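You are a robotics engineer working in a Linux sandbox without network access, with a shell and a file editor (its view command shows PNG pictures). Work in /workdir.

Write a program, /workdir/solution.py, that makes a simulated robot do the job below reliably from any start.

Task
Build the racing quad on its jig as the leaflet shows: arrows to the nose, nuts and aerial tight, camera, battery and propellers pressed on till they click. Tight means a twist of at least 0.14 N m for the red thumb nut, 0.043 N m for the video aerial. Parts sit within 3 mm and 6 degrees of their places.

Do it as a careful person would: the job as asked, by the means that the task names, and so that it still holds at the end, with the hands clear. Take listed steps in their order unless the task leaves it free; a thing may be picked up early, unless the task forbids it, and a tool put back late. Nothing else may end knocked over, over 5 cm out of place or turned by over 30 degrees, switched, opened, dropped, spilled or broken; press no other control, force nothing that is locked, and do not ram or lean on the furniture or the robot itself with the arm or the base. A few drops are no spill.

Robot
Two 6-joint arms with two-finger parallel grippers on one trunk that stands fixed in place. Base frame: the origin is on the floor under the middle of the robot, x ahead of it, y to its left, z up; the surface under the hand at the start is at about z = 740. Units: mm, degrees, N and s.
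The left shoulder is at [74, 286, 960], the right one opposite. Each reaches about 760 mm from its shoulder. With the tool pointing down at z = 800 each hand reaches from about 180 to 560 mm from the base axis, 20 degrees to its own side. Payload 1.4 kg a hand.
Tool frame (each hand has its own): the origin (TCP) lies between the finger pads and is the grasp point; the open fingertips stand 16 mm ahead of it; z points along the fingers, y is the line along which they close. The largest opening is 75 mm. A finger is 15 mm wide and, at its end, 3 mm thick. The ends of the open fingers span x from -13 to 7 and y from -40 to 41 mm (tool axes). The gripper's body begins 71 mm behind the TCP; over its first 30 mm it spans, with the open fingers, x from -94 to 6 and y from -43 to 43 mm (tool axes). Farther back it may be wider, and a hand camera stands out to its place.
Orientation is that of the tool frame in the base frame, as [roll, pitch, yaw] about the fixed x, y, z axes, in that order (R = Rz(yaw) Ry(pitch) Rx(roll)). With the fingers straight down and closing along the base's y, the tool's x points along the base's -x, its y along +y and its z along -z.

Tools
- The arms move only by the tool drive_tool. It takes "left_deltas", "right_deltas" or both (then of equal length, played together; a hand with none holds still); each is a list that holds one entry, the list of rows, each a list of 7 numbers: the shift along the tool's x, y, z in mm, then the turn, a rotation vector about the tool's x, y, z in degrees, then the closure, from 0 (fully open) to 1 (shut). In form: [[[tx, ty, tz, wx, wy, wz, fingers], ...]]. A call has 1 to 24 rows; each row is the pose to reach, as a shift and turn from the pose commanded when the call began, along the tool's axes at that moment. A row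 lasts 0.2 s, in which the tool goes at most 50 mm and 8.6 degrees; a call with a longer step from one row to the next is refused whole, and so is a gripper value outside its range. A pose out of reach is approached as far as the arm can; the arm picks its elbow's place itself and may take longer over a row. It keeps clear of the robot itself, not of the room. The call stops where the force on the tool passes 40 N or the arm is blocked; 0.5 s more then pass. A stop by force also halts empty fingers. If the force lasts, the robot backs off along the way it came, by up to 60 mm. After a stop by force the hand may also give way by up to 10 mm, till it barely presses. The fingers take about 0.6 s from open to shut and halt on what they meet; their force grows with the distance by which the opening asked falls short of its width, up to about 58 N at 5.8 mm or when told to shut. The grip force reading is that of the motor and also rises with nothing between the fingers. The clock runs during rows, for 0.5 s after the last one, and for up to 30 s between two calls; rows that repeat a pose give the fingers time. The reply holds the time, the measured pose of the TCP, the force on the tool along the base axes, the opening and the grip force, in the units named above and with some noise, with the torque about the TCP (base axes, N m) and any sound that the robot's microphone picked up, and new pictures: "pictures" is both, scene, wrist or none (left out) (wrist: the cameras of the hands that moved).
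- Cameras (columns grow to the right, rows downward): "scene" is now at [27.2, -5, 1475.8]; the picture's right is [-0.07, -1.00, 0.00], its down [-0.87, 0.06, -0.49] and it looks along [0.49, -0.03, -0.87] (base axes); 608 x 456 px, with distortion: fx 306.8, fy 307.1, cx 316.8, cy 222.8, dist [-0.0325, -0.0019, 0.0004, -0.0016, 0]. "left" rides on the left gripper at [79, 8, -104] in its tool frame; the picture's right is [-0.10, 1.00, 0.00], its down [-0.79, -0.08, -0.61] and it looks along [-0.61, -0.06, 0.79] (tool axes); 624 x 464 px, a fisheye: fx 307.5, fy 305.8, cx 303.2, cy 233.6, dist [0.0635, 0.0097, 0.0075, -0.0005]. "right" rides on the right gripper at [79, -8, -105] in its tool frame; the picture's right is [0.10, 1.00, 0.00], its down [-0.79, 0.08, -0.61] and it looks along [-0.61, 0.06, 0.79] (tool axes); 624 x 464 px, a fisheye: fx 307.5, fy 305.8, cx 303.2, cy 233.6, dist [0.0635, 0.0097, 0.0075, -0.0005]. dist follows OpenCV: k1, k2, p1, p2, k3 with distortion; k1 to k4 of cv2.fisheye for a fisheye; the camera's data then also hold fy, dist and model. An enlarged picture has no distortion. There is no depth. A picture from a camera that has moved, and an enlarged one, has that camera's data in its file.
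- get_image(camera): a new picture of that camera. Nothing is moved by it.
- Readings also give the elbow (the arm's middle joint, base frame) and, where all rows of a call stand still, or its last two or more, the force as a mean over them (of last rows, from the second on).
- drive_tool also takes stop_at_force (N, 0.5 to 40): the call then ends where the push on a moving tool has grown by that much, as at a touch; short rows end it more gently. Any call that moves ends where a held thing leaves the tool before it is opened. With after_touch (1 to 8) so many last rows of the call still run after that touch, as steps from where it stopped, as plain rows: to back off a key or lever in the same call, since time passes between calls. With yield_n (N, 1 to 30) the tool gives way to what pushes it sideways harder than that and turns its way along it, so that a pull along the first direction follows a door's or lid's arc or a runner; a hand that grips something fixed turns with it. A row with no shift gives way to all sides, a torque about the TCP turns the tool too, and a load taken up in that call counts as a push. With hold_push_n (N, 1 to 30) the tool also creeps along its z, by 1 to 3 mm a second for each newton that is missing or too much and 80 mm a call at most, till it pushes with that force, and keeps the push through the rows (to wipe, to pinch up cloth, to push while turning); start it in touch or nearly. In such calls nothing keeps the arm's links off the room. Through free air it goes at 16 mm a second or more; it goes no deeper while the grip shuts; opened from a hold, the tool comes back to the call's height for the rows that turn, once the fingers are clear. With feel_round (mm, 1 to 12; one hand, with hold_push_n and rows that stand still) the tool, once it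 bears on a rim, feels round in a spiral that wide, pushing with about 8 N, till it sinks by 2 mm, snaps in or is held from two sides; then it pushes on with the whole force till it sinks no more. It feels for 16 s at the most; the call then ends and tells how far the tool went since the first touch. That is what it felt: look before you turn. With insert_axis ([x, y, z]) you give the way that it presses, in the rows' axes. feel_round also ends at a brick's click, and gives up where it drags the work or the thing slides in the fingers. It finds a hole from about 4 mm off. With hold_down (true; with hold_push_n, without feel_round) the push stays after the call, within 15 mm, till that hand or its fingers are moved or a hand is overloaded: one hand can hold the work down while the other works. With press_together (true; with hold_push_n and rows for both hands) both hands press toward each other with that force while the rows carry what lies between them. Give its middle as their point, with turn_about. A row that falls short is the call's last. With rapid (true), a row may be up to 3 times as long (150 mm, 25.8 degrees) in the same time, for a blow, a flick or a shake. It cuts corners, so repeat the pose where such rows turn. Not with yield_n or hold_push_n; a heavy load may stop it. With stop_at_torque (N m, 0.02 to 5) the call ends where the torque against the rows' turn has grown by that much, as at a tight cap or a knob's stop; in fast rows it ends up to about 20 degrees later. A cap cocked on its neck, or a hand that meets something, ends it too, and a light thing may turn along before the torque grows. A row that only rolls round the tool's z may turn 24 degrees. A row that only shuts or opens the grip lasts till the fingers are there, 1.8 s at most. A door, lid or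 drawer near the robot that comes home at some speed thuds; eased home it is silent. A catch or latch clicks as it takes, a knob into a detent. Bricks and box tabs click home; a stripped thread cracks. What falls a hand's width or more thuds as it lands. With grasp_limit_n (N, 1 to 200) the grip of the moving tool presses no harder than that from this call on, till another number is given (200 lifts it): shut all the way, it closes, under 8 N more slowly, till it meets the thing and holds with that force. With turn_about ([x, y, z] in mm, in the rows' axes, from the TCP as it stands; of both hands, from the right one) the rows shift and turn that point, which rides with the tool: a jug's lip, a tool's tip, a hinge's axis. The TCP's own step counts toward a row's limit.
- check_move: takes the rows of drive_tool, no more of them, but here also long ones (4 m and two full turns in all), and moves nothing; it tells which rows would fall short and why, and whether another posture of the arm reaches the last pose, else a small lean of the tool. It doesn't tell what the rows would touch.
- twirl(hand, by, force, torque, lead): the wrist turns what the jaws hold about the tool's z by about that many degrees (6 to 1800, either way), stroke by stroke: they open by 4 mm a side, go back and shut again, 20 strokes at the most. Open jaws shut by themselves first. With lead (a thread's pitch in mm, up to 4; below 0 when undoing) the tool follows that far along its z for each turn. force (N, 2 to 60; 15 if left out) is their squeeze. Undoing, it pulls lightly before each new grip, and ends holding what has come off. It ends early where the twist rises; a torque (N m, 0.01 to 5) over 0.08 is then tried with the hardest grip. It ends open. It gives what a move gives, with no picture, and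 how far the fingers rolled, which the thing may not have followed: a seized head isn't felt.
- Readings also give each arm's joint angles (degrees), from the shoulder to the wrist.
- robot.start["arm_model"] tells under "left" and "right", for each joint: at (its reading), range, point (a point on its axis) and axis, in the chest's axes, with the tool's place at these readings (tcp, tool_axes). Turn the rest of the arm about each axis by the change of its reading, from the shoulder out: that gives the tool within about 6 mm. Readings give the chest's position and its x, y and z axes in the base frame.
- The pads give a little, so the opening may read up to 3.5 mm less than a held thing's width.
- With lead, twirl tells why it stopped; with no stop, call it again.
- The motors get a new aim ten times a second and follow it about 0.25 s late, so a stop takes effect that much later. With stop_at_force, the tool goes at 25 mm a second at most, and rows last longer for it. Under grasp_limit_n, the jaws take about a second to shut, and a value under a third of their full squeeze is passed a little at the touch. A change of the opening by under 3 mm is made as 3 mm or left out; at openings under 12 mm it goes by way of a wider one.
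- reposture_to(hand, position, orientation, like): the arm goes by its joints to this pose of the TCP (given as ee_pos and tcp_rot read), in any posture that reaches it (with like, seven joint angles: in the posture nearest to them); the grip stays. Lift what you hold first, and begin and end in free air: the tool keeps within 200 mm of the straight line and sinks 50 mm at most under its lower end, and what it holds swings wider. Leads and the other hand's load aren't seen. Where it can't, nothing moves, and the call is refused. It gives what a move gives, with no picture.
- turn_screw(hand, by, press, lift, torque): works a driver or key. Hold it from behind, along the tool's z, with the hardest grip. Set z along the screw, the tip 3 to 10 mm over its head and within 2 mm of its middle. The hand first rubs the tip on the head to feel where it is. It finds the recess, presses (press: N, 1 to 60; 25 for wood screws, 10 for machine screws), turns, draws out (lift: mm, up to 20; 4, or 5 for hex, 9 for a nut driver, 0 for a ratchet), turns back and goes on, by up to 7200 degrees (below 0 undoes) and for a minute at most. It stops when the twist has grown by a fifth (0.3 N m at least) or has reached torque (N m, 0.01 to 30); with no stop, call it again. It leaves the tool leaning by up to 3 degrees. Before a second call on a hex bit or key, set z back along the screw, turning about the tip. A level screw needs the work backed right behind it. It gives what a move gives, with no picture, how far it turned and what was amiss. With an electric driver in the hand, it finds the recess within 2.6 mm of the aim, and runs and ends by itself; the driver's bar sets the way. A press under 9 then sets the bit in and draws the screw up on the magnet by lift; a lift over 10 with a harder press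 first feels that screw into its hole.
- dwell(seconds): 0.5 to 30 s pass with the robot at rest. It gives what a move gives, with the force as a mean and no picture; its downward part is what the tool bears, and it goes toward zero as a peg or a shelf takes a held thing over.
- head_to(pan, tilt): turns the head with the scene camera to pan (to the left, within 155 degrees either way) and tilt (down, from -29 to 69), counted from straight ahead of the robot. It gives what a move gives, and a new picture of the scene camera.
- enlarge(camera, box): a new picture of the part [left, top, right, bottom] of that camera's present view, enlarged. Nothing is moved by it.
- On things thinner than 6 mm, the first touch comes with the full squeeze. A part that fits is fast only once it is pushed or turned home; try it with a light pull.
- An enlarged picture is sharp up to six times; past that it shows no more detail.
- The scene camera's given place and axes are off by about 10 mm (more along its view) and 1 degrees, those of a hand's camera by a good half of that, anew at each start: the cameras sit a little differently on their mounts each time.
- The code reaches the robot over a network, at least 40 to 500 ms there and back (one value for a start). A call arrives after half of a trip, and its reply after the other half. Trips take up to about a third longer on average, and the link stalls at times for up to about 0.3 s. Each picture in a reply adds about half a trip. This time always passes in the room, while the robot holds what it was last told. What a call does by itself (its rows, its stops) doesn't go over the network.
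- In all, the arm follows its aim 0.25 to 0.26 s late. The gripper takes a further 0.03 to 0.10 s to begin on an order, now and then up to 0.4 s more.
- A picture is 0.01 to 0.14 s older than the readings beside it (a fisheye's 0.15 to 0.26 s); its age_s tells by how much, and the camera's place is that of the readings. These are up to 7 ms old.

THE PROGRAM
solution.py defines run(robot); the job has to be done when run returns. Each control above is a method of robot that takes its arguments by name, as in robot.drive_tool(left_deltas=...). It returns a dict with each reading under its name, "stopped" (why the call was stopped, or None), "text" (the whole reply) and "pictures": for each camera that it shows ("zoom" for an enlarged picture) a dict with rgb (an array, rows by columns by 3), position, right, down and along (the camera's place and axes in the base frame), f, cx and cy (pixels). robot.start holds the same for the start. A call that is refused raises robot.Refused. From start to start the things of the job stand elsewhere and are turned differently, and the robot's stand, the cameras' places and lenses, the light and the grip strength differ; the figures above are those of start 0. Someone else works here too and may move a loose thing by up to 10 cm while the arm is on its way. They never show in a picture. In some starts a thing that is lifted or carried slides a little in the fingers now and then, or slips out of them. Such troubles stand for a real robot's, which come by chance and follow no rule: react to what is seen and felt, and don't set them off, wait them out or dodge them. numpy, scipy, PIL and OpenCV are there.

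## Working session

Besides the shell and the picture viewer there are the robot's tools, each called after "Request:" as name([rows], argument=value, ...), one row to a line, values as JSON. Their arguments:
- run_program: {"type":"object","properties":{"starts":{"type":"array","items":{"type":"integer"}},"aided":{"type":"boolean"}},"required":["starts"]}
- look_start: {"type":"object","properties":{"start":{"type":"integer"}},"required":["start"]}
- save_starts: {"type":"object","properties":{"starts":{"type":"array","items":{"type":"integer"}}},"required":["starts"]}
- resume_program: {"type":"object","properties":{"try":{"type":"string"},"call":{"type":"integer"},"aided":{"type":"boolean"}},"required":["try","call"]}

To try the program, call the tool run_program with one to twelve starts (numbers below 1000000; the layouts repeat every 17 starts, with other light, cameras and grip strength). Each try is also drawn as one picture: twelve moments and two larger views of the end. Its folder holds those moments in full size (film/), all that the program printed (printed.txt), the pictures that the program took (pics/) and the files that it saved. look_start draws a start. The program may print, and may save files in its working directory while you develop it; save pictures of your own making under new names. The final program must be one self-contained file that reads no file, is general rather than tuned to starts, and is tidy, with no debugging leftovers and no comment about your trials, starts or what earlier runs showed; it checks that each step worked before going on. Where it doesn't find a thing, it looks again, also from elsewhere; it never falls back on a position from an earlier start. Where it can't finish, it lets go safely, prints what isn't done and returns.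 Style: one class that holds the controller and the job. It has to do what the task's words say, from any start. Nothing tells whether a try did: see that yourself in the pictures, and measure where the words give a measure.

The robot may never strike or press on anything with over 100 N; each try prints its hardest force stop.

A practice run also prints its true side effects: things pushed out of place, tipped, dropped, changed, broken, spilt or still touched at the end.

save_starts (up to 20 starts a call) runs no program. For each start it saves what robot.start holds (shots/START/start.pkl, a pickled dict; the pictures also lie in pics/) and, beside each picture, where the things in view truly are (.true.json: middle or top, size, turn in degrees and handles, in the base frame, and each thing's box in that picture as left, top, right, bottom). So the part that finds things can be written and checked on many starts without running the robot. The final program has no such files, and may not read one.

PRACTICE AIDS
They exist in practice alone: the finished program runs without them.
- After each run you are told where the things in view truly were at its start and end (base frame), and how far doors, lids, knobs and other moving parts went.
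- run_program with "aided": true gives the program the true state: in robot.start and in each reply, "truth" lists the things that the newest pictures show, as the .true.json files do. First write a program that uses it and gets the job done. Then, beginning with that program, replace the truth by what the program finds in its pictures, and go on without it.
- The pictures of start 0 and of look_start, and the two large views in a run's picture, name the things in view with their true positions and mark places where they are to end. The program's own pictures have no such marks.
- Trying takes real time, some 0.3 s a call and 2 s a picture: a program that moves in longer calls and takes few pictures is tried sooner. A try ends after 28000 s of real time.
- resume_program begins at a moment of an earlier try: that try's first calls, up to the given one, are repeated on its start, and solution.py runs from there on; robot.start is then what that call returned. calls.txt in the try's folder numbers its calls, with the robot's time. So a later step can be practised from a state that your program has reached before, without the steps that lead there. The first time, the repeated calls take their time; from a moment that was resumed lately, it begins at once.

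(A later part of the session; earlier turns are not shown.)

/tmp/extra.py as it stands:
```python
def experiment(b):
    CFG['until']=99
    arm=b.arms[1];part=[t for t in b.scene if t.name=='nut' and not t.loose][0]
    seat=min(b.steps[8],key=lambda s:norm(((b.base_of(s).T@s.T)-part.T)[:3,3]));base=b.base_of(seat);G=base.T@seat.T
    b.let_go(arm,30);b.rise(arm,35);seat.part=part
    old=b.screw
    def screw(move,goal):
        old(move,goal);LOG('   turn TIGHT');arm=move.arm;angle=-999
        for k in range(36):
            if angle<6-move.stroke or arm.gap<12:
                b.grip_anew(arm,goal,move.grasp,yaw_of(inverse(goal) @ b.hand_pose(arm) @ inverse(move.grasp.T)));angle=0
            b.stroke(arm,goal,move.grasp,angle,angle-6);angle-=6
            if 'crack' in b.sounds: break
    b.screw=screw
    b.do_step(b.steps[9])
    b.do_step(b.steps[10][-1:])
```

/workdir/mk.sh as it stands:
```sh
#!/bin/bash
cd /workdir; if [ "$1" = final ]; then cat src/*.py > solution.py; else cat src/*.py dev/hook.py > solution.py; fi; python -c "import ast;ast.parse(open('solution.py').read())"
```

```bash
cd /workdir && cat dev/hook.py && ./mk.sh && timeout 500 python dev/fake.py 4 2>&1 | tail -20
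```

```text
# ======== development harness
import pickle, json, os, time, traceback, io, sys
np.set_printoptions(precision=1, suppress=True, linewidth=220)
CFG = json.load(open('/workdir/dev/cfg.json'))
DEBUG = 0
def LOG(*a): print(*a, file=open('log.txt', 'a'))
class _P(pickle.Pickler):
    def persistent_id(self, o): return self.ids.get(id(o))
class _U(pickle.Unpickler):
    def persistent_load(self, k): return self.objs[k]
def _objs(b):
    d = {'f:' + n: f for n, f in b.forms.items()}; d.update(forms=b.forms, grasps=b.grasps, robot=b.robot); return d
def save_state(b, f, extra=None):
    p = _P(open(f, 'wb')); p.ids = {id(o): k for k, o in _objs(b).items()}; p.dump(({k: v for k, v in b.__dict__.items() if not callable(v)}, extra))
def load_state(b, f):
    u = _U(open(f, 'rb')); u.objs = _objs(b); d, extra = u.load(); b.__dict__.update(d)
    for r in [*b.scene, *b.arms]:
        for k, v in vars(r).items():
            if getattr(v, 'shape', 0) == (4, 4): setattr(r, k, pose(v[:3, 3], Rotation.from_matrix(v[:3, :3]).as_matrix()))
    return extra
class Spy:
    def __init__(s, robot, n=0): s.r, s.n, s.start, s.Refused = robot, n, robot.start, robot.Refused
    def __getattr__(s, name):
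        def f(**k):
            r = getattr(s.r, name)(**k); s.n += 1; s.last = r
            if name not in ('enlarge', 'head_to', 'check_move', 'get_image'):
                h = k.get('hand') or ('left' if 'left_deltas' in k else 'right' if 'right_deltas' in k else 'left')
                rows = k.get(h + '_deltas', [[]])[0]
                odd = [l for l in r['text'].split('\n') if not l.startswith(('left', 'right', 'time', 'chest', 'head'))]
                LOG(f'  {s.n} {name[:5]} {h[0]} n{len(rows)}', ' '.join(f'{a[:9]}={b}' for a, b in k.items() if 'deltas' not in a and a not in ('hand', 'insert_axis')), np.array(r[h + '_ee_pos']),
                    'F', np.array(r[h + '_wrist_force']).round(0), *(('T', np.array(r[h + '_ft_torque']) * 100) if CFG.get('torque') else ()), 'o', r[h + '_opening'], 'g', r[h + '_grasp_force'], r['stopped'] or '', ' '.join(odd))
            return r
        return f
def overlay(view, things, scene):
    im = np.clip(view.rgb, 0, 255).astype(np.uint8).copy()
    for t in things:
        s = visible_edges(view, t, scene, 300)
        if len(s.points) < 4: continue
        find_edges(s, 3); ok = (s.match > .25) & (np.abs(misses(s)[0]) < 1.5)
        for p, o in zip(pixels(view, carry(t.T, s.points)), ok): cv2.circle(im, (int(p[0] * 16), int(p[1] * 16)), 12, (0, 255, 0) if o else (255, 0, 255), -1, cv2.LINE_AA, 4)
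    return im
def short(n): return ''.join(w[:2] for w in n.split())
class Dev(QuadBuilder):
    def enlarged(self, camera, low, high):
        p = super().enlarged(camera, low, high); self._pic = p; return p
    def look(self, arm, points, *a, **k):
        n = self.robot.n + 1; t0 = time.process_time(); grip = arm.grip; first = arm.first_grip; self._pic = None; self.__dict__.pop('_view', None)
        save_state(self, f'look{n}.pkl', (arm.side, points, a, k))
        try: return super().look(arm, points, *a, **k)
        finally:
            view = self.__dict__.pop('_view', None); self._pic = None
            if view is not None:
                others = [t for t in self.scene if t is not arm.held]
                e = inverse(view.prior) @ view.T; tip = step_of(arm.mount @ e @ inverse(arm.mount)); tip[:3] = (view.T @ inverse(arm.mount))[:3, :3] @ tip[:3]
                shown = [t for t in self.scene if len(visible_edges(view, t, others, 30).points) > 3]
                LOG(f'  {n} LOOK f{view.f:.0f} {time.process_time() - t0:.1f}s tip', tip, ' '.join(f'{short(t.name)}{100 * t.score:.0f}' for t in shown if t.sought > 15),
                    *(('grip', step_of(arm.grip @ inverse(grip)), 'SLID' * (arm.first_grip is not first)) if arm.held else ()))
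                cv2.imwrite(f'ov{n}.jpg', overlay(view, shown + [view.riders[0][0]], others)[..., ::-1])
    def zoom(self, arm, points):
        self._view = super().zoom(arm, points); return self._view
    def find_fingers(self, arm):
        super().find_fingers(arm); self.__dict__.pop('_view', None); LOG('mount', arm.side, step_of(arm.mount @ inverse(arm.given_mount)), step_of(inverse(arm.given_mount) @ arm.mount))
    def do_move(self, seats):
        k = self.moves; done = sum(s.part is not None for st in self.steps for s in st)
        self._pic = None; save_state(self, f'state{k}.pkl', self.robot.n); LOG(f'MOVE {k} done {done} call {self.robot.n}')
        if done >= CFG.get('until', 99): raise SystemExit
        try: super().do_move(seats)
        except Trouble as e: LOG('TROUBLE', e); raise
    def take(self, move, *a, **k):
        T = move.grasp.T; P = lambda T: round(np.degrees(np.arctan2(-T[2, 0], -T[2, 2])))
        LOG(' pick', move.part.name, move.arm.side, 'cost %.1f' % move.cost, 'final' if move.final else 'stop', 'w', move.grasp.width, 'at', T[:3, 3].round(), 'pitch', P(move.start @ T), P(move.goal @ T), 'open', move.opening, move.release, 'stroke', getattr(move, 'stroke', 'ROUGH'), 'from', move.start[:3, 3].round(), 'to', move.goal[:3, 3].round())
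        return super().take(move, *a, **k)
    def drag(self, move):
        LOG(' pick', move.part.name, move.arm.side, 'cost %.1f' % move.cost, 'drag', move.part.T[:3, 3], move.shift); super().drag(move)
    def push_home(self, *a):
        LOG(' ON'); return super().push_home(*a)
    def press(self, arm, force):
        LOG(' PRESS', force); return super().press(arm, force)
    def check_seated(self, arm, part, goal, seat):
        try: super().check_seated(arm, part, goal, seat)
        finally: LOG(' seated', not part.loose, step_of(inverse(goal()) @ part.T))
    def find_parts(self, view, names, fallen):
        t0 = time.process_time(); new = super().find_parts(view, names, fallen)
        LOG('SPOT' if fallen else 'FOUND', self.robot.n, ' '.join(f'{short(t.name)}{carry(t.T, t.form.middle).round().astype(int)}' + ('t%.0f' % tilt_of(t.T)) * bool(tilt_of(t.T) > 1) + f' s{t.score:.2f} m{t.merit:.2f}' for t in new if self.moves or tilt_of(t.T) > 1), 'n', len(self.scene), '%.0fs' % (time.process_time() - t0))
        if fallen: cv2.imwrite(f'sp{self.robot.n}.jpg', overlay(view, new, self.scene)[..., ::-1])
        return new
    def spot(self, arm, point, names):
        save_state(self, f'spot{self.robot.n + 1}.pkl', (arm.side, point, (names,), {})); super().spot(arm, point, names)
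    def survey(self, seats):
        super().survey(seats)
        if self.leads: LOG('LEADS', *[p.round() for p in self.leads])
    def prepare(self, seats):
        self._pic = None; save_state(self, f'prep{self.robot.n}.pkl', self.robot.n)
        try: super().prepare(seats)
        except Trouble as e: LOG('TROUBLE in prepare', e); raise
    def stroke(self, arm, goal, hold, start, end, *a, **k):
        m = (self.hand_pose(arm) - goal @ flat(0, 0, 0, start) @ hold)[:3, 3]
        stopped, lag = super().stroke(arm, goal, hold, start, end, *a, **k)
        LOG(f"   turn {start:.0f} {yaw_of(inverse(goal) @ self.hand_pose(arm) @ inverse(hold)):.0f} lag {step_of(arm.read @ inverse(arm.aim))[5]:.1f} Tz {self.robot.last[arm.side + '_ft_torque'][2]} o {arm.gap}", m if start == 0 else '', 'STOP' * bool(stopped))
        return stopped, lag
    def miss_of(self, arm, goal):
        r = super().miss_of(arm, goal); LOG(' at', step_of(inverse(goal()) @ self.held_pose(arm))); return r
    def descend(self, arm, T, height, beyond=0):
        r = super().descend(arm, T, height, beyond); H = self.hand_pose(arm); out = unit((T[:3, 3] - shoulder_of(arm.side)) * (1, 1, 0))
        if not beyond: LOG('   miss', np.array([out, SIDES[arm.side] * np.cross(out, UP), UP]) @ (H - T)[:3, 3], step_of(H @ inverse(T))[3:], 'r%.0f' % norm((T[:3, 3] - shoulder_of(arm.side))[:2]))
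        return r
    def recognise(self, view):
        old = list(self.scene); super().recognise(view)
        LOG('SURVEY', self.robot.n, 'gone', [short(t.name) for t in old if not any(t is x for x in self.scene)])
    def get_ready(self): self.prepare(self.steps[0])
exec(open('/workdir/dev/extra.py').read())
def run(robot):
    resumed = robot.start.get('time', 0) > 0 or 'arm_model' not in robot.start
    if resumed:
        start = pickle.load(open(f"/workdir/runs/{CFG['try']}/start.pkl", 'rb'))
        spy = Spy(robot); spy.start = start; b = Dev(spy); spy.n = load_state(b, f"/workdir/runs/{CFG['try']}/{CFG['state']}.pkl")
        if CFG['state'].startswith('look'): spy.n = int(CFG['state'][4:]) - 1
    else:
        start = robot.start; b = Dev(Spy(robot))
    pickle.dump(start, open('start.pkl', 'wb'))
    try: (experiment if 'experiment' in globals() else Dev.run)(b)
    except SystemExit: pass
    except Trouble as e: LOG('END', e)
    except Exception: LOG(traceback.format_exc()); print(traceback.format_exc()[-120:])
The quad is built.
4 calls 379 rows 3583 45.32668399810791
```

Request:
run_program(starts=[24,25,26,27], aided=true)

```text
start 24: the program ran to its end; ended at 3145 s after 1885 calls; force stops 0; side effects: quad camera on the floor; picture: runs/033_start24/film.png
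truly, at the start (base frame, mm): bottom plate middle [344.0, -408.0, 768.0], turned 127.0 degrees; green motor arm middle [252.0, 175.0, 755.0], turned 98.0 degrees; green motor arm middle [382.0, 206.0, 755.0], turned 86.0 degrees; purple motor arm middle [333.0, 230.0, 755.0], turned 59.0 degrees; purple motor arm middle [431.0, 175.0, 755.0], turned 97.0 degrees; red speed controller board middle [234.0, -165.0, 747.0], turned -135.0 degrees; blue flight controller board middle [420.0, -323.0, 746.0], turned 115.0 degrees; yellow video transmitter board middle [476.0, -186.0, 746.0], turned 70.0 degrees; top plate middle [362.0, -240.0, 759.0], turned -90.0 degrees; spacer sleeve middle [529.0, -170.0, 767.0], turned -90.0 degrees; spacer sleeve middle [529.0, -225.0, 767.0], turned -90.0 degrees; green push-on propeller middle [508.0, 385.0, 745.0], turned -33.0 degrees; green push-on propeller middle [313.0, 354.0, 745.0], turned -105.0 degrees; purple push-on propeller middle [404.0, 359.0, 745.0], turned -101.0 degrees; purple push-on propeller middle [284.0, 396.0, 745.0], turned -87.0 degrees; red thumb nut middle [298.0, -3.0, 747.0], turned 87.0 degrees
truly, at the end (base frame, mm): bottom plate middle [414.0, -2.0, 790.0], turned -90.0 degrees; green motor arm middle [462.0, -47.0, 780.0], turned -44.0 degrees; green motor arm middle [367.0, 46.0, 780.0], turned 137.0 degrees; purple motor arm middle [368.0, -48.0, 780.0], turned -134.0 degrees; purple motor arm middle [463.0, 46.0, 780.0], turned 42.0 degrees; red speed controller board middle [292.0, 147.0, 746.0], turned -105.0 degrees; blue flight controller board middle [414.0, 0.0, 775.0], turned -90.0 degrees; yellow video transmitter board middle [414.0, 0.0, 787.0], turned -90.0 degrees; top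 plate middle [415.0, -1.0, 812.0], turned -90.0 degrees; spacer sleeve middle [414.0, 52.0, 785.0], turned 22.0 degrees; spacer sleeve middle [414.0, -52.0, 785.0], turned -79.0 degrees; green push-on propeller middle [489.0, -73.0, 791.0], turned -45.0 degrees; green push-on propeller middle [226.0, -19.0, 747.0], turned 141.0 degrees; purple push-on propeller middle [342.0, -75.0, 791.0], turned 46.0 degrees; purple push-on propeller middle [491.0, 72.0, 791.0], turned 44.0 degrees; red thumb nut middle [289.0, -10.0, 747.0], turned 122.0 degrees

start 25: the program ran to its end; ended at 4139 s after 2120 calls; force stops 0; side effects: none; picture: runs/033_start25/film.png
truly, at the start (base frame, mm): bottom plate middle [313.0, -135.0, 782.0], turned -90.0 degrees; green motor arm middle [325.0, 157.0, 755.0], turned 110.0 degrees; green motor arm middle [409.0, 274.0, 755.0], turned 106.0 degrees; purple motor arm middle [357.0, 275.0, 755.0], turned 76.0 degrees; purple motor arm middle [453.0, 343.0, 755.0], turned 89.0 degrees; red speed controller board middle [323.0, -291.0, 746.0], turned -132.0 degrees; blue flight controller board middle [516.0, -233.0, 746.0], turned -120.0 degrees; yellow video transmitter board middle [488.0, -74.0, 746.0], turned -10.0 degrees; top plate middle [398.0, -134.0, 759.0], turned -90.0 degrees; spacer sleeve middle [565.0, -64.0, 767.0], turned -90.0 degrees; spacer sleeve middle [565.0, -119.0, 767.0], turned -90.0 degrees; green push-on propeller middle [544.0, 415.0, 745.0], turned -131.0 degrees; green push-on propeller middle [349.0, 462.0, 745.0], turned -81.0 degrees; purple push-on propeller middle [433.0, 484.0, 745.0], turned -58.0 degrees; purple push-on propeller middle [302.0, 379.0, 745.0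], turned -85.0 degrees; red thumb nut middle [294.0, 42.0, 747.0], turned 112.0 degrees
truly, at the end (base frame, mm): bottom plate middle [407.0, 81.0, 784.0], turned -67.0 degrees; green motor arm middle [349.0, 108.0, 763.0], turned 154.0 degrees; green motor arm middle [470.0, 54.0, 784.0], turned -22.0 degrees; purple motor arm middle [388.0, 18.0, 766.0], turned -105.0 degrees; purple motor arm middle [435.0, 145.0, 778.0], turned 68.0 degrees; red speed controller board middle [409.0, 82.0, 773.0], turned -68.0 degrees; blue flight controller board middle [406.0, 82.0, 785.0], turned -67.0 degrees; yellow video transmitter board middle [286.0, 119.0, 746.0], turned 11.0 degrees; top plate middle [448.0, 104.0, 779.0], turned -81.0 degrees; spacer sleeve middle [565.0, -64.0, 767.0], turned -90.0 degrees; spacer sleeve middle [380.0, 56.0, 759.0], turned 141.0 degrees; green push-on propeller middle [544.0, 415.0, 745.0], turned -131.0 degrees; green push-on propeller middle [349.0, 462.0, 745.0], turned -81.0 degrees; purple push-on propeller middle [433.0, 484.0, 745.0], turned -58.0 degrees; purple push-on propeller middle [515.0, 180.0, 770.0], turned -135.0 degrees; red thumb nut middle [300.0, 25.0, 747.0], turned 66.0 degrees
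solution.py:928: RuntimeWarning: Mean of empty slice.
  return CREDIT[expected, view.labels[row, column]].mean(-1)
  ret = ret.dtype.type(ret / rcount)
  ret = um.true_divide(

start 26: the program ran to its end; ended at 4462 s after 2185 calls; force stops 0; side effects: none; picture: runs/033_start26/film.png
truly, at the start (base frame, mm): bottom plate middle [242.0, -206.0, 782.0], turned -90.0 degrees; green motor arm middle [217.0, 253.0, 755.0], turned 89.0 degrees; green motor arm middle [306.0, 203.0, 755.0], turned 77.0 degrees; purple motor arm middle [224.0, 4.0, 755.0], turned 173.0 degrees; purple motor arm middle [401.0, 240.0, 755.0], turned 90.0 degrees; red speed controller board middle [392.0, -265.0, 746.0], turned -58.0 degrees; blue flight controller board middle [325.0, -344.0, 746.0], turned 56.0 degrees; yellow video transmitter board middle [199.0, -86.0, 746.0], turned 31.0 degrees; top plate middle [327.0, -205.0, 759.0], turned -90.0 degrees; spacer sleeve middle [494.0, -135.0, 767.0], turned -90.0 degrees; spacer sleeve middle [494.0, -190.0, 767.0], turned -90.0 degrees; green push-on propeller middle [367.0, 386.0, 745.0], turned -96.0 degrees; green push-on propeller middle [247.0, 113.0, 745.0], turned 117.0 degrees; purple push-on propeller middle [348.0, 361.0, 745.0], turned -103.0 degrees; purple push-on propeller middle [299.0, 442.0, 745.0], turned -162.0 degrees; red thumb nut middle [265.0, -367.0, 747.0], turned 29.0 degrees
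truly, at the end (base frame, mm): bottom plate middle [331.0, -350.0, 768.0], turned 170.0 degrees; green motor arm middle [277.0, -387.0, 757.0], turned -147.0 degrees; green motor arm middle [389.0, -313.0, 757.0], turned 31.0 degrees; purple motor arm middle [297.0, -296.0, 764.0], turned 122.0 degrees; purple motor arm middle [370.0, -405.0, 757.0], turned -57.0 degrees; red speed controller board middle [332.0, -350.0, 755.0], turned 170.0 degrees; blue flight controller board middle [333.0, -350.0, 766.0], turned 170.0 degrees; yellow video transmitter board middle [333.0, -350.0, 778.0], turned 170.0 degrees; top plate middle [333.0, -350.0, 790.0], turned 171.0 degrees; spacer sleeve middle [280.0, -341.0, 763.0], turned -166.0 degrees; green push-on propeller middle [437.0, -21.0, 761.0], turned 144.0 degrees; green push-on propeller middle [293.0, 209.0, 745.0], turned -47.0 degrees; purple push-on propeller middle [315.0, 215.0, 746.0], turned 97.0 degrees; purple push-on propeller middle [447.0, 113.0, 770.0], turned -135.0 degrees; red thumb nut middle [281.0, -341.0, 793.0], turned -73.0 degrees; red thumb nut middle [433.0, -137.0, 749.0], turned 52.0 degrees
solution.py:928: RuntimeWarning: Mean of empty slice.
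  return CREDIT[expected, view.labels[row, column]].mean(-1)
  ret = ret.dtype.type(ret / rcount)

start 27: the program ran to its end; ended at 5228 s after 2222 calls; force stops 0; side effects: none; picture: runs/033_start27/film.png
truly, at the start (base frame, mm): bottom plate middle [379.0, 32.0, 772.0], turned 51.0 degrees; green motor arm middle [356.0, 109.0, 755.0], turned -143.0 degrees; green motor arm middle [502.0, 226.0, 755.0], turned 94.0 degrees; purple motor arm middle [380.0, 224.0, 755.0], turned 120.0 degrees; purple motor arm middle [538.0, 221.0, 755.0], turned 91.0 degrees; red speed controller board middle [549.0, -117.0, 746.0], turned -95.0 degrees; blue flight controller board middle [350.0, -91.0, 746.0], turned 83.0 degrees; yellow video transmitter board middle [568.0, -352.0, 746.0], turned 0.0 degrees; top plate middle [468.0, -205.0, 759.0], turned -90.0 degrees; spacer sleeve middle [635.0, -135.0, 767.0], turned -90.0 degrees; spacer sleeve middle [635.0, -190.0, 767.0], turned -90.0 degrees; green push-on propeller middle [522.0, 361.0, 745.0], turned -98.0 degrees; green push-on propeller middle [407.0, 415.0, 745.0], turned -75.0 degrees; purple push-on propeller middle [489.0, 396.0, 745.0], turned -88.0 degrees; purple push-on propeller middle [404.0, 325.0, 745.0], turned -73.0 degrees; red thumb nut middle [395.0, -364.0, 747.0], turned 179.0 degrees
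truly, at the end (base frame, mm): bottom plate middle [521.0, 33.0, 790.0], turned -90.0 degrees; green motor arm middle [475.0, 84.0, 780.0], turned 131.0 degrees; green motor arm middle [566.0, -14.0, 780.0], turned -49.0 degrees; purple motor arm middle [566.0, 88.0, 780.0], turned 36.0 degrees; purple motor arm middle [475.0, -13.0, 780.0], turned -133.0 degrees; red speed controller board middle [520.0, 35.0, 775.0], turned -90.0 degrees; blue flight controller board middle [520.0, 35.0, 787.0], turned -90.0 degrees; yellow video transmitter board middle [329.0, -55.0, 746.0], turned 152.0 degrees; top plate middle [521.0, 35.0, 811.0], turned -90.0 degrees; spacer sleeve middle [366.0, 51.0, 746.0], turned -88.0 degrees; spacer sleeve middle [521.0, -17.0, 786.0], turned -45.0 degrees; green push-on propeller middle [591.0, -42.0, 791.0], turned -36.0 degrees; green push-on propeller middle [450.0, 112.0, 791.0], turned -50.0 degrees; purple push-on propeller middle [449.0, -41.0, 791.0], turned -136.0 degrees; purple push-on propeller middle [597.0, 110.0, 791.0], turned -132.0 degrees; red thumb nut middle [395.0, -364.0, 747.0], turned 179.0 degrees
solution.py:928: RuntimeWarning: Mean of empty slice.
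  return CREDIT[expected, view.labels[row, column]].mean(-1)
  ret = ret.dtype.type(ret / rcount)
```

```bash
cd /workdir; grep -E "DROP|SPOT|FOUND|LEADS|TROUBLE|GIVEUP|pick|SURVEY|seated" runs/033_start24/log.txt | cut -c1-230
```

```text
FOUND 12 ca[380  98 750]t90 s0.85 m1.67 n 23 5s
 pick bottom plate right cost 1.3 final w 33.5 at [-11.  -0.  38.] pitch 12 12 open 49.5 49.5 stroke 0.0 from [ 325. -421.  740.] to [401. -11. 762.]
DROP bottom plate from [ 393. -335.  852.] jig [401. -11.] [([421.0, -360.0, 777.0], -179.0, 15)]
TROUBLE the bottom plate slipped in the fingers
SURVEY 49 gone []
FOUND 49 bopl[ 403 -372  777]t14 s0.69 m1.37 n 23 0s
LEADS [ 399. -366.  748.]
SPOT 51 bopl[ 402 -372  778]t14 s0.76 m1.54 n 23 5s
 pick bottom plate right cost 1.5 final w 46.1 at [ 4. -4. 38.] pitch 19 32 open 62.1 62.1 stroke 0.0 from [ 402. -365.  750.] to [401. -11. 762.]
 seated True [-0.2  0.2  0.4  0.1 -0.1 -0.1]
 pick purple arm left cost 0.0 final w 14 at [37.  0. 17.] pitch 0 0 open 30.0 30.0 stroke 0.0 from [301. 183. 740.] to [417.   5. 765.]
SPOT 76 puar[316 278 757]t5 s0.96 m1.28 n 23 3s
TROUBLE the purple arm is not where it was
SURVEY 88 gone []
FOUND 88  n 23 0s
 pick purple arm left cost 0.9 final w 14 at [41. -0. 18.] pitch 12 12 open 30.0 26.0 stroke 0.0 from [426. 120. 740.] to [417.   5. 765.]
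 seated True [ 0.2 -0.3 -0.   0.1  0.2 -0.4]
 pick purple arm left cost 1.6 final w 14 at [40.  0. 18.] pitch -13 -12 open 30.0 30.0 stroke 0.0 from [303. 235. 743.] to [386. -25. 765.]
DROP purple arm from [314. 279. 791.] jig [401. -11.] [([335.0, 287.0, 755.0], 69.0, 0), ([463.0, 47.0, 780.0], 45.0, 0)]
TROUBLE the purple arm slipped in the fingers
SURVEY 129 gone []
FOUND 129 puar[328 278 755] s0.60 m1.26 n 23 0s
LEADS [323. 272. 749.]
SPOT 131 puar[327 277 753]t7 s0.74 m1.31 n 23 3s
 pick green arm left cost 1.9 final w 14 at [41. -0. 18.] pitch 12 12 open 30.0 26.0 stroke 0.0 from [368. 151. 740.] to [387.   5. 765.]
DROP green arm from [353.  35. 839.] jig [401. -11.] [([252.0, 175.0, 755.0], 98.0, 0), ([308.0, 31.0, 760.0], 127.0, 6)]
TROUBLE the green arm slipped in the fingers
SURVEY 158 gone []
FOUND 158 grar[296  23 757]t11 s0.76 m1.35 n 23 0s
LEADS [302.  11. 749.]
SPOT 160 grar[295  22 760]t6 s0.73 m1.39 n 23 4s
 pick green arm right cost 1.5 final w 14 at [51.  0. 17.] pitch -5 0 open 30.0 30.0 stroke 0.0 from [323. -14. 749.] to [417. -26. 765.]
DROP green arm from [306.   8. 846.] jig [401. -11.] [([252.0, 175.0, 755.0], 98.0, 0), ([274.0, 15.0, 764.0], 114.0, 11)]
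TROUBLE the green arm slipped in the fingers
SURVEY 188 gone ['nu']
FOUND 188 grar[263   6 756]t13 s0.73 m1.33 nu[282 -15 750]t90 s0.59 m0.93 n 23 0s
LEADS [262.  -1. 750.]
SPOT 190 grar[263   3 755]t16 s0.80 m1.50 n 23 3s
 pick purple arm left cost 1.8 final w 14 at [28.  0. 18.] pitch -11 -12 open 30.0 30.0 stroke 0.0 from [311. 236. 741.] to [386. -25. 765.]
 seated True [-0.1  0.4 -0.6 -0.1 -0.3 -0. ]
 pick green arm right cost 2.8 final w 14 at [49.  0. 18.] pitch 12 12 open 30.0 30.0 stroke 0.0 from [248. 123. 740.] to [417. -26. 765.]
 seated True [-0.2  0.3 -0.1 -0.  -0.5  0. ]
 pick green arm left cost 1.6 final w 14 at [41. -0. 18.] pitch 33 22 open 30.0 26.0 stroke 0.0 from [279. -36. 756.] to [387.   6. 765.]
 seated True [ 0.2  0.  -0.  -0.2  0.3  0.4]
 pick red board right cost 1.9 drag [ 217.8 -172.8  740. ] [21.  36.4  0. ]
SURVEY 278 gone []
FOUND 278 rebo[ 225 -149  746] s0.80 m1.56 n 23 0s
 pick red board right cost 27.9 stop w 36.4 at [ 0.  1. 19.] pitch -22 -22 open 52.4 42.9 stroke 0.0 from [ 225. -149.  740.] to [ 259. -113.  740.]
 pick red board right cost 5.3 final w 36.4 at [-0. -3. 18.] pitch 12 12 open 52.4 52.4 stroke 0.0 from [ 259. -113.  740.] to [401. -10. 770.]
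DROP red board from [371. -24. 843.] jig [401. -11.] [([307.0, -16.0, 757.0], -169.0, 163)]
TROUBLE the red board slipped in the fingers
SURVEY 317 gone []
FOUND 317  n 22 0s
LEADS [291. -25. 749.]
SPOT 319 rebo[294 -25 756]t164 s0.69 m1.43 n 23 6s
 pick red board left cost 46.2 stop w 36.50926755164719 at [-0. -3. -6.] pitch 0 49 open 52.50926755164719 52.50926755164719 stroke ROUGH from [295. -25. 762.] to [290. 147. 763.]
SURVEY 344 gone []
FOUND 344 rebo[284 140 746] s0.39 m1.12 n 23 0s
LEADS [281. 138. 749.]
SPOT 346 rebo[282 139 747]t179 s0.84 m1.66 n 23 3s
 pick red board left cost 61.5 stop w 7.968550111289531 at [ 17. -22.  -8.] pitch 0 -37 open 23.96855011128953 23.96855011128953 stroke ROUGH from [282. 139. 753.] to [287. 147. 767.]
TROUBLE the red board lies another way round
SURVEY 361 gone []
FOUND 361  n 23 0s
TROUBLE no way was found to move the red board
SURVEY 371 gone []
FOUND 371  n 23 0s
TROUBLE no way was found to move the red board
SURVEY 381 gone []
FOUND 381  n 23 0s
TROUBLE no way was found to move the red board
GIVEUP no way was found to move the red board
SURVEY 391 gone []
FOUND 391  n 23 0s
 pick blue board right cost 0.3 final w 50.2 at [ 2.  2. 19.] pitch 12 12 open 66.2 66.2 stroke 0.0 from [ 402. -335.  740.] to [402. -10. 782.]
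DROP blue board from [ 433. -220.  816.] jig [401. -11.] [([447.0, -220.0, 746.0], 175.0, 0)]
TROUBLE the blue board slipped in the fingers
SURVEY 415 gone []
FOUND 415 blbo[ 431 -232  746] s0.77 m1.49 n 23 0s
LEADS [ 427. -231.  748.]
SPOT 417 blbo[ 431 -232  746] s0.72 m1.45 n 23 3s
 pick blue board right cost 1.0 final w 50.2 at [ 4.  4. 20.] pitch 22 22 open 66.2 66.2 stroke 0.0 from [ 431. -232.  740.] to [402. -10. 782.]
 seated False [ 0.  -0.   0.1  0.2  0.2 -0.1]
TROUBLE the blue board is not home
SURVEY 449 gone ['blbo']
FOUND 449  n 22 0s
LEADS [401. -11. 774.]
SPOT 451 blbo[402 -10 776] s0.65 m1.14 n 23 8s
 pick blue board left cost 0.3 final w 50.2 at [-2.  2. 19.] pitch 12 12 open 66.2 66.2 stroke 0.0 from [402. -10. 770.] to [402. -10. 782.]
 seated False [ 0.1  0.1 -0.1 -0.  -0.2  0. ]
TROUBLE the blue board is not home
SURVEY 479 gone ['blbo']
FOUND 479  n 22 0s
LEADS [400. -10. 774.]
SPOT 481 blbo[402 -10 776]t1 s0.59 m1.08 n 23 6s
 pick blue board left cost 0.3 final w 50.2 at [ 2. -2. 19.] pitch 12 12 open 66.2 66.2 stroke 0.0 from [401. -10. 770.] to [401. -10. 782.]
 seated False [ 0.1 -0.  -4.5  0.5  0.3  0.2]
TROUBLE the blue board is not home
SURVEY 504 gone []
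FOUND 504  n 23 0s
 pick blue board left cost 0.3 final w 50.2 at [-2. -2. 19.] pitch 12 12 open 66.2 66.2 stroke 0.0 from [402. -10. 777.] to [402. -10. 782.]
 seated False [ 0.  -0.1 -3.3  0.7 -0.1  0. ]
TROUBLE the blue board is not home
SURVEY 529 gone []
FOUND 529  n 23 0s
 pick blue board left cost 1.0 final w 50.2 at [ 4. -4. 20.] pitch 22 22 open 66.2 66.2 stroke 0.0 from [402. -10. 779.] to [402. -10. 782.]
 seated False [-0.  -0.   1.  -0.  -0.4 -0.2]
TROUBLE the blue board is not home
SURVEY 554 gone ['blbo']
FOUND 554  n 22 0s
LEADS [400. -11. 774.]
SPOT 556 blbo[402 -10 776] s0.54 m0.97 n 23 6s
 pick blue board left cost 1.0 final w 50.2 at [-4. -4. 20.] pitch 22 22 open 66.2 66.2 stroke 0.0 from [402. -10. 770.] to [402. -10. 782.]
 seated False [ 0.  -0.   1.3  0.1 -0.1  0.1]
TROUBLE the blue board is not home
SURVEY 579 gone ['blbo']
FOUND 579  n 22 0s
LEADS [400. -12. 774.]
SPOT 581 blbo[401 -11 776]t2 s0.61 m1.06 n 23 6s
 pick blue board left cost 1.3 final w 50.2 at [-4.  4. 20.] pitch 22 22 open 66.2 66.2 stroke 0.0 from [401. -11. 770.] to [401. -11. 782.]
 seated False [ 0.   0.  -0.5  0.2  0.1  0. ]
TROUBLE the blue board is not home
GIVEUP the blue board is not home
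SURVEY 605 gone ['blbo']
FOUND 605  n 22 0s
 pick yellow board right cost 4.2 final w 50.2 at [-1. -1. 18.] pitch 0 0 open 56.7 66.2 stroke 0.0 from [ 460. -199.  740.] to [402. -10. 794.]
 seated False [ 0.   0.  -0.1 -0.1  0.3 -0.1]
TROUBLE the yellow board is not home
SURVEY 641 gone ['yebo']
FOUND 641  n 21 0s
LEADS [407. -11. 774.]
SPOT 643 yebo[401  -9 788]t2 s0.59 m1.07 n 22 4s
 pick yellow board left cost 0.0 final w 50.2 at [ 1. -1. 18.] pitch 0 0 open 66.2 66.2 stroke 0.0 from [402. -10. 782.] to [402. -10. 794.]
 seated False [-0.1 -0.   1.1  0.3 -0.3  0.6]
TROUBLE the yellow board is not home
SURVEY 666 gone ['yebo']
FOUND 666  n 21 0s
LEADS [407. -12. 774.]
SPOT 668 yebo[400  -7 791] s0.56 m1.06 n 22 5s
 pick yellow board left cost 0.3 final w 50.2 at [-1.  1. 18.] pitch 0 0 open 66.2 66.2 stroke 0.0 from [401.  -7. 785.] to [402. -10. 794.]
 seated False [ 0.1  0.   0.5  0.1  0.1 -0.2]
TROUBLE the yellow board is not home
SURVEY 693 gone ['yebo']
FOUND 693  n 21 0s
LEADS [407. -13. 774.]
SPOT 695 yebo[401 -10 789]t1 s0.60 m1.12 n 22 8s
 pick yellow board right cost 0.0 final w 50.2 at [ 1.  1. 18.] pitch 0 0 open 66.2 66.2 stroke 0.0 from [401. -11. 783.] to [401. -11. 794.]
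 seated False [-0.   0.1 -3.2  0.   0.   0.2]
TROUBLE the yellow board is not home
SURVEY 721 gone []
FOUND 721  n 22 0s
 pick yellow board left cost 2.0 final w 50.2 at [ 1. -1. 18.] pitch 0 0 open 66.2 66.2 stroke 0.0 from [402. -10. 791.] to [402. -10. 794.]
 seated False [ 0.  -0.  -1.9  0.1  0.1 -0. ]
TROUBLE the yellow board is not home
SURVEY 746 gone []
FOUND 746  n 22 0s
 pick yellow board left cost 2.0 final w 50.2 at [-1.  1. 18.] pitch 0 0 open 66.2 66.2 stroke 0.0 from [402. -10. 792.] to [402. -10. 794.]
 seated False [-0.  -0.1  0.4  0.  -0.1 -0.1]
TROUBLE the yellow board is not home
SURVEY 769 gone ['yebo']
FOUND 769  n 21 0s
LEADS [407. -13. 774.]
SPOT 771 yebo[401 -11 788]t2 s0.60 m1.14 n 22 4s
 pick yellow board right cost 2.0 final w 50.2 at [-1. -1. 18.] pitch 0 0 open 66.2 66.2 stroke 0.0 from [401. -10. 782.] to [401. -10. 794.]
 seated False [ 0.1 -0.1 -0.2  0.2  0.5 -0.1]
TROUBLE the yellow board is not home
SURVEY 795 gone []
FOUND 795  n 22 0s
 pick yellow board right cost 2.0 final w 50.2 at [ 1.  1. 18.] pitch 0 0 open 66.2 66.2 stroke 0.0 from [402. -10. 794.] to [402. -10. 794.]
 seated False [-0.2  0.3 -2.5 -0.8 -0.3  0. ]
TROUBLE the yellow board is not home
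GIVEUP the yellow board is not home
SURVEY 822 gone []
FOUND 822  n 22 0s
 pick camera left cost 41.6 stop w 26.3 at [ 0. 12. 13.] pitch -3 0 open 42.3 42.3 stroke 0.0 from [393.  98. 750.] to [368. 129. 750.]
 pick camera left cost 26.6 stop w 27.8 at [ 4.  9. 29.] pitch 47 -43 open 43.8 43.8 stroke 0.0 from [367. 130. 750.] to [359. 142. 740.]
 pick camera left cost 7.5 final w 19.2 at [-5.  0. 33.] pitch 22 22 open 35.2 35.2 stroke 0.0 from [359. 141. 740.] to [400. -87. 765.]
DROP camera from [389.  73. 853.] jig [401. -11.] []
TROUBLE the camera slipped in the fingers
SURVEY 877 gone []
FOUND 877  n 21 0s
SPOT 879  n 21 2s
SPOT 881  n 21 2s
SPOT 883  n 21 3s
SPOT 885  n 21 2s
SPOT 887  n 21 5s
SPOT 889 ca[400 -80 794]t167 s0.67 m0.82 n 22 12s
 pick camera right cost 58.0 stop w 19.6565012404441 at [-1. -2.  3.] pitch 0 0 open 35.6565012404441 26.1565012404441 stroke ROUGH from [397. -77. 807.] to [ 271. -125.  769.]
SPOT 894  n 21 2s
TROUBLE the camera is not where it was
SURVEY 906 gone []
FOUND 906  n 21 0s
SPOT 908  n 21 3s
SPOT 910  n 21 6s
SPOT 912  n 21 4s
SPOT 914  n 21 0s
SPOT 916  n 21 0s
SPOT 918 ca[ 337 -221  760]t59 s0.38 m0.87 n 22 3s
 pick camera right cost 16.6 stop w 19.2 at [-6.  0. 32.] pitch -27 32 open 31.2 31.2 stroke 0.0 from [ 337. -208.  757.] to [ 275. -132.  740.]
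SPOT 922  n 21 0s
TROUBLE the camera is not where it was
SURVEY 934 gone []
FOUND 934  n 21 0s
SPOT 936  n 21 0s
SPOT 938  n 21 2s
SPOT 940  n 21 0s
SPOT 942  n 21 0s
SPOT 944 ca[ 341 -268  761]t56 s0.34 m1.15 n 22 3s
 pick camera right cost 24.6 stop w 19.2 at [-7.  0. 32.] pitch -16 40 open 28.2 31.2 stroke 0.0 from [ 341. -254.  757.] to [ 275. -132.  740.]
SPOT 948  n 21 3s
TROUBLE the camera is not where it was
SURVEY 960 gone []
FOUND 960  n 21 0s
SPOT 962  n 21 0s
SPOT 964  n 21 0s
SPOT 966  n 21 0s
SPOT 968  n 21 0s
SPOT 970 ca[ 344 -266  770]t115 s0.44 m1.28 n 22 3s
 pick camera right cost 40.8 stop w 29.05811121970961 at [-7. -6. 10.] pitch 0 -13 open 45.05811121970961 41.05811121970961 stroke ROUGH from [ 348. -256.  778.] to [ 264. -118.  754.]
SPOT 974 ca[445   8 766]t54 s0.63 m0.90 n 22 12s
TROUBLE the camera is not where it was
SURVEY 986 gone ['ca']
FOUND 986  n 21 0s
SPOT 988  n 21 2s
SPOT 990  n 21 3s
SPOT 992  n 21 0s
SPOT 994  n 21 0s
SPOT 996 ca[ 342 -271  767]t54 s0.33 m1.06 n 22 3s
 pick camera right cost 4.1 final w 19.2 at [ 0. -0. 32.] pitch 42 -12 open 31.2 35.2 stroke 0.0 from [ 342. -258.  762.] to [400. -87. 765.]
SPOT 1000 ca[347   3 760]t20 s0.88 m1.06 n 22 11s
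TROUBLE the camera is not where it was
GIVEUP the camera is not where it was
SURVEY 1012 gone ['ca']
FOUND 1012  n 21 0s
 pick sleeve right cost 0.1 final w 12 at [ 3. -0. 42.] pitch 0 0 open 28.0 28.0 stroke 0.0 from [ 513. -238.  746.] to [401. -62. 765.]
DROP sleeve from [ 504. -233.  812.] jig [401. -11.] [([529.0, -170.0, 767.0], -90.0, 0), ([529.0, -225.0, 767.0], -97.0, 0)]
TROUBLE the sleeve slipped in the fingers
SURVEY 1036 gone []
FOUND 1036 sl[ 512 -238  767] s0.85 m1.50 n 21 0s
 pick sleeve right cost 0.1 final w 12 at [-3.  0. 42.] pitch 0 0 open 28.0 28.0 stroke 0.0 from [ 512. -238.  746.] to [401. -62. 765.]
 seated True [-0.1 -0.  -0.3  0.3 -0.3  0. ]
 pick sleeve right cost 0.3 final w 12 at [-4.  0. 43.] pitch 12 12 open 24.0 28.0 stroke 0.0 from [ 514. -183.  746.] to [402.  42. 765.]
 seated True [-0.1 -0.1  1.   0.1 -0.7 -0. ]
 pick top plate right cost 0.3 final w 38 at [-3.  0. 18.] pitch 12 12 open 54.0 54.0 stroke 0.0 from [ 345. -250.  754.] to [402. -10. 807.]
DROP top plate from [410. -64. 851.] jig [401. -11.] [([445.0, -98.0, 766.0], -92.0, 18)]
TROUBLE the top plate slipped in the fingers
SURVEY 1100 gone []
FOUND 1100 topl[ 439 -112  752]t15 s0.66 m1.33 n 21 0s
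LEADS [ 440. -109.  749.]
SPOT 1102 topl[ 431 -109  766]t18 s0.79 m1.55 n 21 5s
 pick top plate right cost 4.2 final w 38 at [-6.  0. 18.] pitch 49 32 open 54.0 54.0 stroke 0.0 from [ 431. -108.  761.] to [401. -10. 807.]
 seated True [ 0.3 -0.5  0.1 -0.1 -0.1 -0.1]
 pick nut right cost 8.6 final w 19.4 at [-8.  0. 21.] pitch 46 46 open 31.4 35.4 stroke 150.0 from [ 443. -408.  740.] to [401. -62. 809.]
DROP nut from [ 438. -147.  822.] jig [401. -11.] [([289.0, -10.0, 747.0], 122.0, 0)]
TROUBLE the nut slipped in the fingers
SURVEY 1149 gone []
FOUND 1149 nu[ 398 -330  750]t57 s0.82 m1.65 n 21 0s
 pick nut right cost 6.7 final w 19.4 at [ 8. -0. 21.] pitch -10 46 open 35.4 35.4 stroke 150.0 from [ 399. -324.  746.] to [400. -62. 809.]
TROUBLE the nut lies another way round
SURVEY 1164 gone []
FOUND 1164  n 21 0s
 pick nut right cost 19.6 stop w 19.4 at [11.  0. 10.] pitch 22 -11 open 31.4 35.4 stroke 0.0 from [285. -10. 750.] to [ 271. -123.  746.]
TROUBLE the fingers did not get round the nut
SURVEY 1181 gone []
FOUND 1181  n 21 0s
 pick nut left cost 19.6 stop w 19.4 at [11. -0.  9.] pitch -12 21 open 35.4 35.4 stroke 0.0 from [279. -11. 750.] to [ 271. -123.  746.]
TROUBLE the nut lies another way round
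SURVEY 1196 gone []
FOUND 1196  n 21 0s
 pick nut left cost 19.9 stop w 19.4 at [11.  0. 15.] pitch 22 -11 open 35.4 28.4 stroke 0.0 from [272. -25. 750.] to [361. 136. 746.]
TROUBLE the fingers did not get round the nut
SURVEY 1215 gone []
FOUND 1215  n 21 0s
 pick nut left cost 20.3 stop w 19.4 at [11.  0. 11.] pitch 32 -2 open 35.4 35.4 stroke 0.0 from [273. -24. 750.] to [ 274. -134.  746.]
TROUBLE the fingers did not get round the nut
SURVEY 1234 gone []
FOUND 1234  n 21 0s
 pick nut right cost 20.8 stop w 19.4 at [10. -0.  7.] pitch 0 33 open 35.4 25.9 stroke 0.0 from [273. -22. 750.] to [ 274. -134.  746.]
SPOT 1238 nu[277 -15 745]t149 s0.79 m1.58 n 21 7s
TROUBLE the nut is not where it was
SURVEY 1250 gone []
FOUND 1250  n 21 0s
 pick nut right cost 23.0 stop w 19.4 at [11. -0.  6.] pitch -21 45 open 35.4 25.9 stroke 0.0 from [ 398. -339.  754.] to [ 276. -134.  746.]
TROUBLE the fingers did not get round the nut
SURVEY 1267 gone []
FOUND 1267  n 21 0s
 pick nut right cost 24.2 stop w 19.4 at [10. -0.  7.] pitch -33 33 open 35.4 25.9 stroke 0.0 from [ 398. -339.  754.] to [ 274. -134.  746.]
 pick nut right cost 5.3 final w 19.4 at [-6.  0. 22.] pitch -25 32 open 31.4 35.4 stroke 105.0 from [ 274. -133.  746.] to [400. -62. 809.]
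TROUBLE the fingers did not get round the nut
SURVEY 1300 gone []
FOUND 1300  n 21 0s
 pick nut right cost 9.2 final w 19.4 at [-7.  0. 22.] pitch -16 40 open 31.4 35.4 stroke 90.0 from [ 278. -132.  746.] to [400. -62. 809.]
SPOT 1304 nu[ 277 -128  750]t90 s0.97 m1.72 n 21 0s
TROUBLE the nut is not where it was
SURVEY 1316 gone []
FOUND 1316  n 21 0s
 pick nut left cost 20.3 stop w 19.4 at [11.  0. 16.] pitch 32 -1 open 35.4 25.9 stroke 0.0 from [ 278. -135.  750.] to [361. 136. 746.]
GIVEUP the nut is not where it was
 pick aerial right cost 3.2 final w 17.8 at [ 6. -0. 69.] pitch 32 32 open 33.8 33.8 stroke 135.0 from [ 512. -293.  746.] to [404.  68. 777.]
DROP aerial from [403.  68. 835.] jig [401. -11.] []
TROUBLE the aerial slipped in the fingers
SURVEY 1358 gone ['nu']
FOUND 1358 ae[365  74 748]t87 s0.85 m1.57 nu[365 150 750]t90 s0.89 m1.52 n 21 0s
LEADS [356.  97. 749.]
SPOT 1360 ae[364  73 749]t94 s0.51 m1.27 n 21 2s
 pick aerial left cost 26.2 stop w 17.861281563525612 at [-0. 10. 68.] pitch 42 -52 open 29.861281563525612 33.86128156352561 stroke ROUGH from [375.  40. 751.] to [304. 217. 740.]
SURVEY 1384 gone []
FOUND 1384 ae[305 216 774] s0.85 m1.58 n 21 0s
 pick aerial left cost 0.1 final w 17.8 at [-3.  0. 68.] pitch 0 0 open 33.8 33.8 stroke 150.0 from [305. 216. 740.] to [403.  68. 777.]
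SURVEY 1450 gone []
FOUND 1450  n 21 0s
 pick aerial left cost 0.2 final w 17.8 at [-3.  0. 68.] pitch 0 0 open 33.8 33.8 stroke 150.0 from [403.  68. 780.] to [403.  68. 777.]
SURVEY 1473 gone []
FOUND 1473  n 21 0s
 pick aerial left cost 0.2 final w 17.8 at [-3.  0. 68.] pitch 0 0 open 33.8 33.8 stroke 150.0 from [403.  68. 776.] to [403.  68. 777.]
SURVEY 1498 gone []
FOUND 1498  n 21 0s
 pick aerial left cost 0.2 final w 17.8 at [-3.  0. 68.] pitch 0 0 open 33.8 33.8 stroke 150.0 from [403.  68. 775.] to [403.  68. 777.]
SURVEY 1521 gone []
FOUND 1521  n 21 0s
 pick aerial left cost 0.2 final w 17.8 at [-3.  0. 68.] pitch 0 0 open 33.8 33.8 stroke 150.0 from [403.  68. 775.] to [403.  68. 777.]
SURVEY 1546 gone []
FOUND 1546  n 21 0s
 pick aerial left cost 0.2 final w 17.8 at [-3.  0. 68.] pitch 0 0 open 33.8 33.8 stroke 150.0 from [403.  68. 775.] to [403.  68. 777.]
GIVEUP row 2 steps farther than a row can; nothing moved
SURVEY 1571 gone []
FOUND 1571  n 21 0s
 pick purple propeller left cost 0.1 final w 14 at [-2.  0. 18.] pitch 0 0 open 30.0 30.0 stroke 0.0 from [278. 387. 740.] to [478.  62. 784.]
 seated True [-0.  -0.1  0.7 -0.4  0.1  1.1]
 pick green propeller left cost 6.0 final w 14 at [-2.  0. 18.] pitch 0 0 open 30.0 30.0 stroke 0.0 from [306. 346. 740.] to [327.  63. 784.]
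DROP green propeller from [328.  61. 814.] jig [401. -11.] [([508.0, 385.0, 745.0], -33.0, 0), ([226.0, -19.0, 747.0], 141.0, 90)]
TROUBLE the green propeller slipped in the fingers
SURVEY 1619 gone []
FOUND 1619  n 20 0s
LEADS [204. -18. 750.]
SPOT 1621 grpr[213 -28 744]t96 s0.81 m1.55 n 21 5s
 pick purple propeller left cost 6.2 final w 14 at [-3.  0. 19.] pitch 12 12 open 30.0 30.0 stroke 0.0 from [397. 348. 740.] to [327. -83. 785.]
DROP purple propeller from [327. -84. 817.] jig [401. -11.] [([264.0, -102.0, 745.0], -41.0, 0), ([491.0, 72.0, 791.0], 44.0, 0)]
TROUBLE the purple propeller slipped in the fingers
SURVEY 1647 gone []
FOUND 1647 pupr[ 249 -109  745] s0.97 m1.88 n 21 0s
 pick purple propeller right cost 6.3 final w 14 at [ 1.  0. 19.] pitch -12 -12 open 30.0 30.0 stroke 0.0 from [ 249. -109.  740.] to [327. -83. 785.]
 seated True [-0.1 -0.5 -0.1  0.4 -0.2  0.3]
 pick green propeller left cost 4.7 drag [501.3 368.  740. ] [-98.7 -35.9   0. ]
SURVEY 1687 gone []
FOUND 1687 grpr[416 333 745] s0.69 m1.58 n 21 0s
 pick green propeller left cost 5.4 final w 14 at [-6.  0. 19.] pitch 32 32 open 30.0 30.0 stroke 0.0 from [416. 333. 740.] to [475. -85. 785.]
 seated True [ 0.1  0.1  1.   0.4  0.1 -0.4]
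TROUBLE no way was found to move the green propeller
SURVEY 1725 gone []
FOUND 1725  n 21 0s
TROUBLE no way was found to move the green propeller
SURVEY 1735 gone []
FOUND 1735  n 21 0s
TROUBLE no way was found to move the green propeller
SURVEY 1745 gone []
FOUND 1745  n 21 0s
TROUBLE no way was found to move the green propeller
SURVEY 1755 gone []
FOUND 1755  n 21 0s
TROUBLE no way was found to move the green propeller
SURVEY 1765 gone []
FOUND 1765  n 21 0s
TROUBLE no way was found to move the green propeller
SURVEY 1775 gone []
FOUND 1775  n 21 0s
TROUBLE no way was found to move the green propeller
SURVEY 1785 gone []
FOUND 1785  n 21 0s
TROUBLE no way was found to move the green propeller
SURVEY 1795 gone []
FOUND 1795  n 21 0s
TROUBLE no way was found to move the green propeller
SURVEY 1805 gone []
FOUND 1805  n 21 0s
TROUBLE no way was found to move the green propeller
SURVEY 1815 gone []
FOUND 1815  n 21 0s
TROUBLE no way was found to move the green propeller
SURVEY 1825 gone []
FOUND 1825  n 21 0s
TROUBLE no way was found to move the green propeller
SURVEY 1835 gone ['yebo']
FOUND 1835  n 20 0s
TROUBLE no way was found to move the green propeller
SURVEY 1845 gone []
FOUND 1845  n 20 0s
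TROUBLE no way was found to move the green propeller
GIVEUP no way was found to move the green propeller
SURVEY 1855 gone []
FOUND 1855  n 20 0s
 pick battery left cost 0.3 final w 31 at [ 4. -0. 28.] pitch 12 12 open 47.0 47.0 stroke 0.0 from [487. 256. 739.] to [403. -10. 809.]
 seated True [ 0.  -0.   0.3  0.5  0.9  0.5]
```

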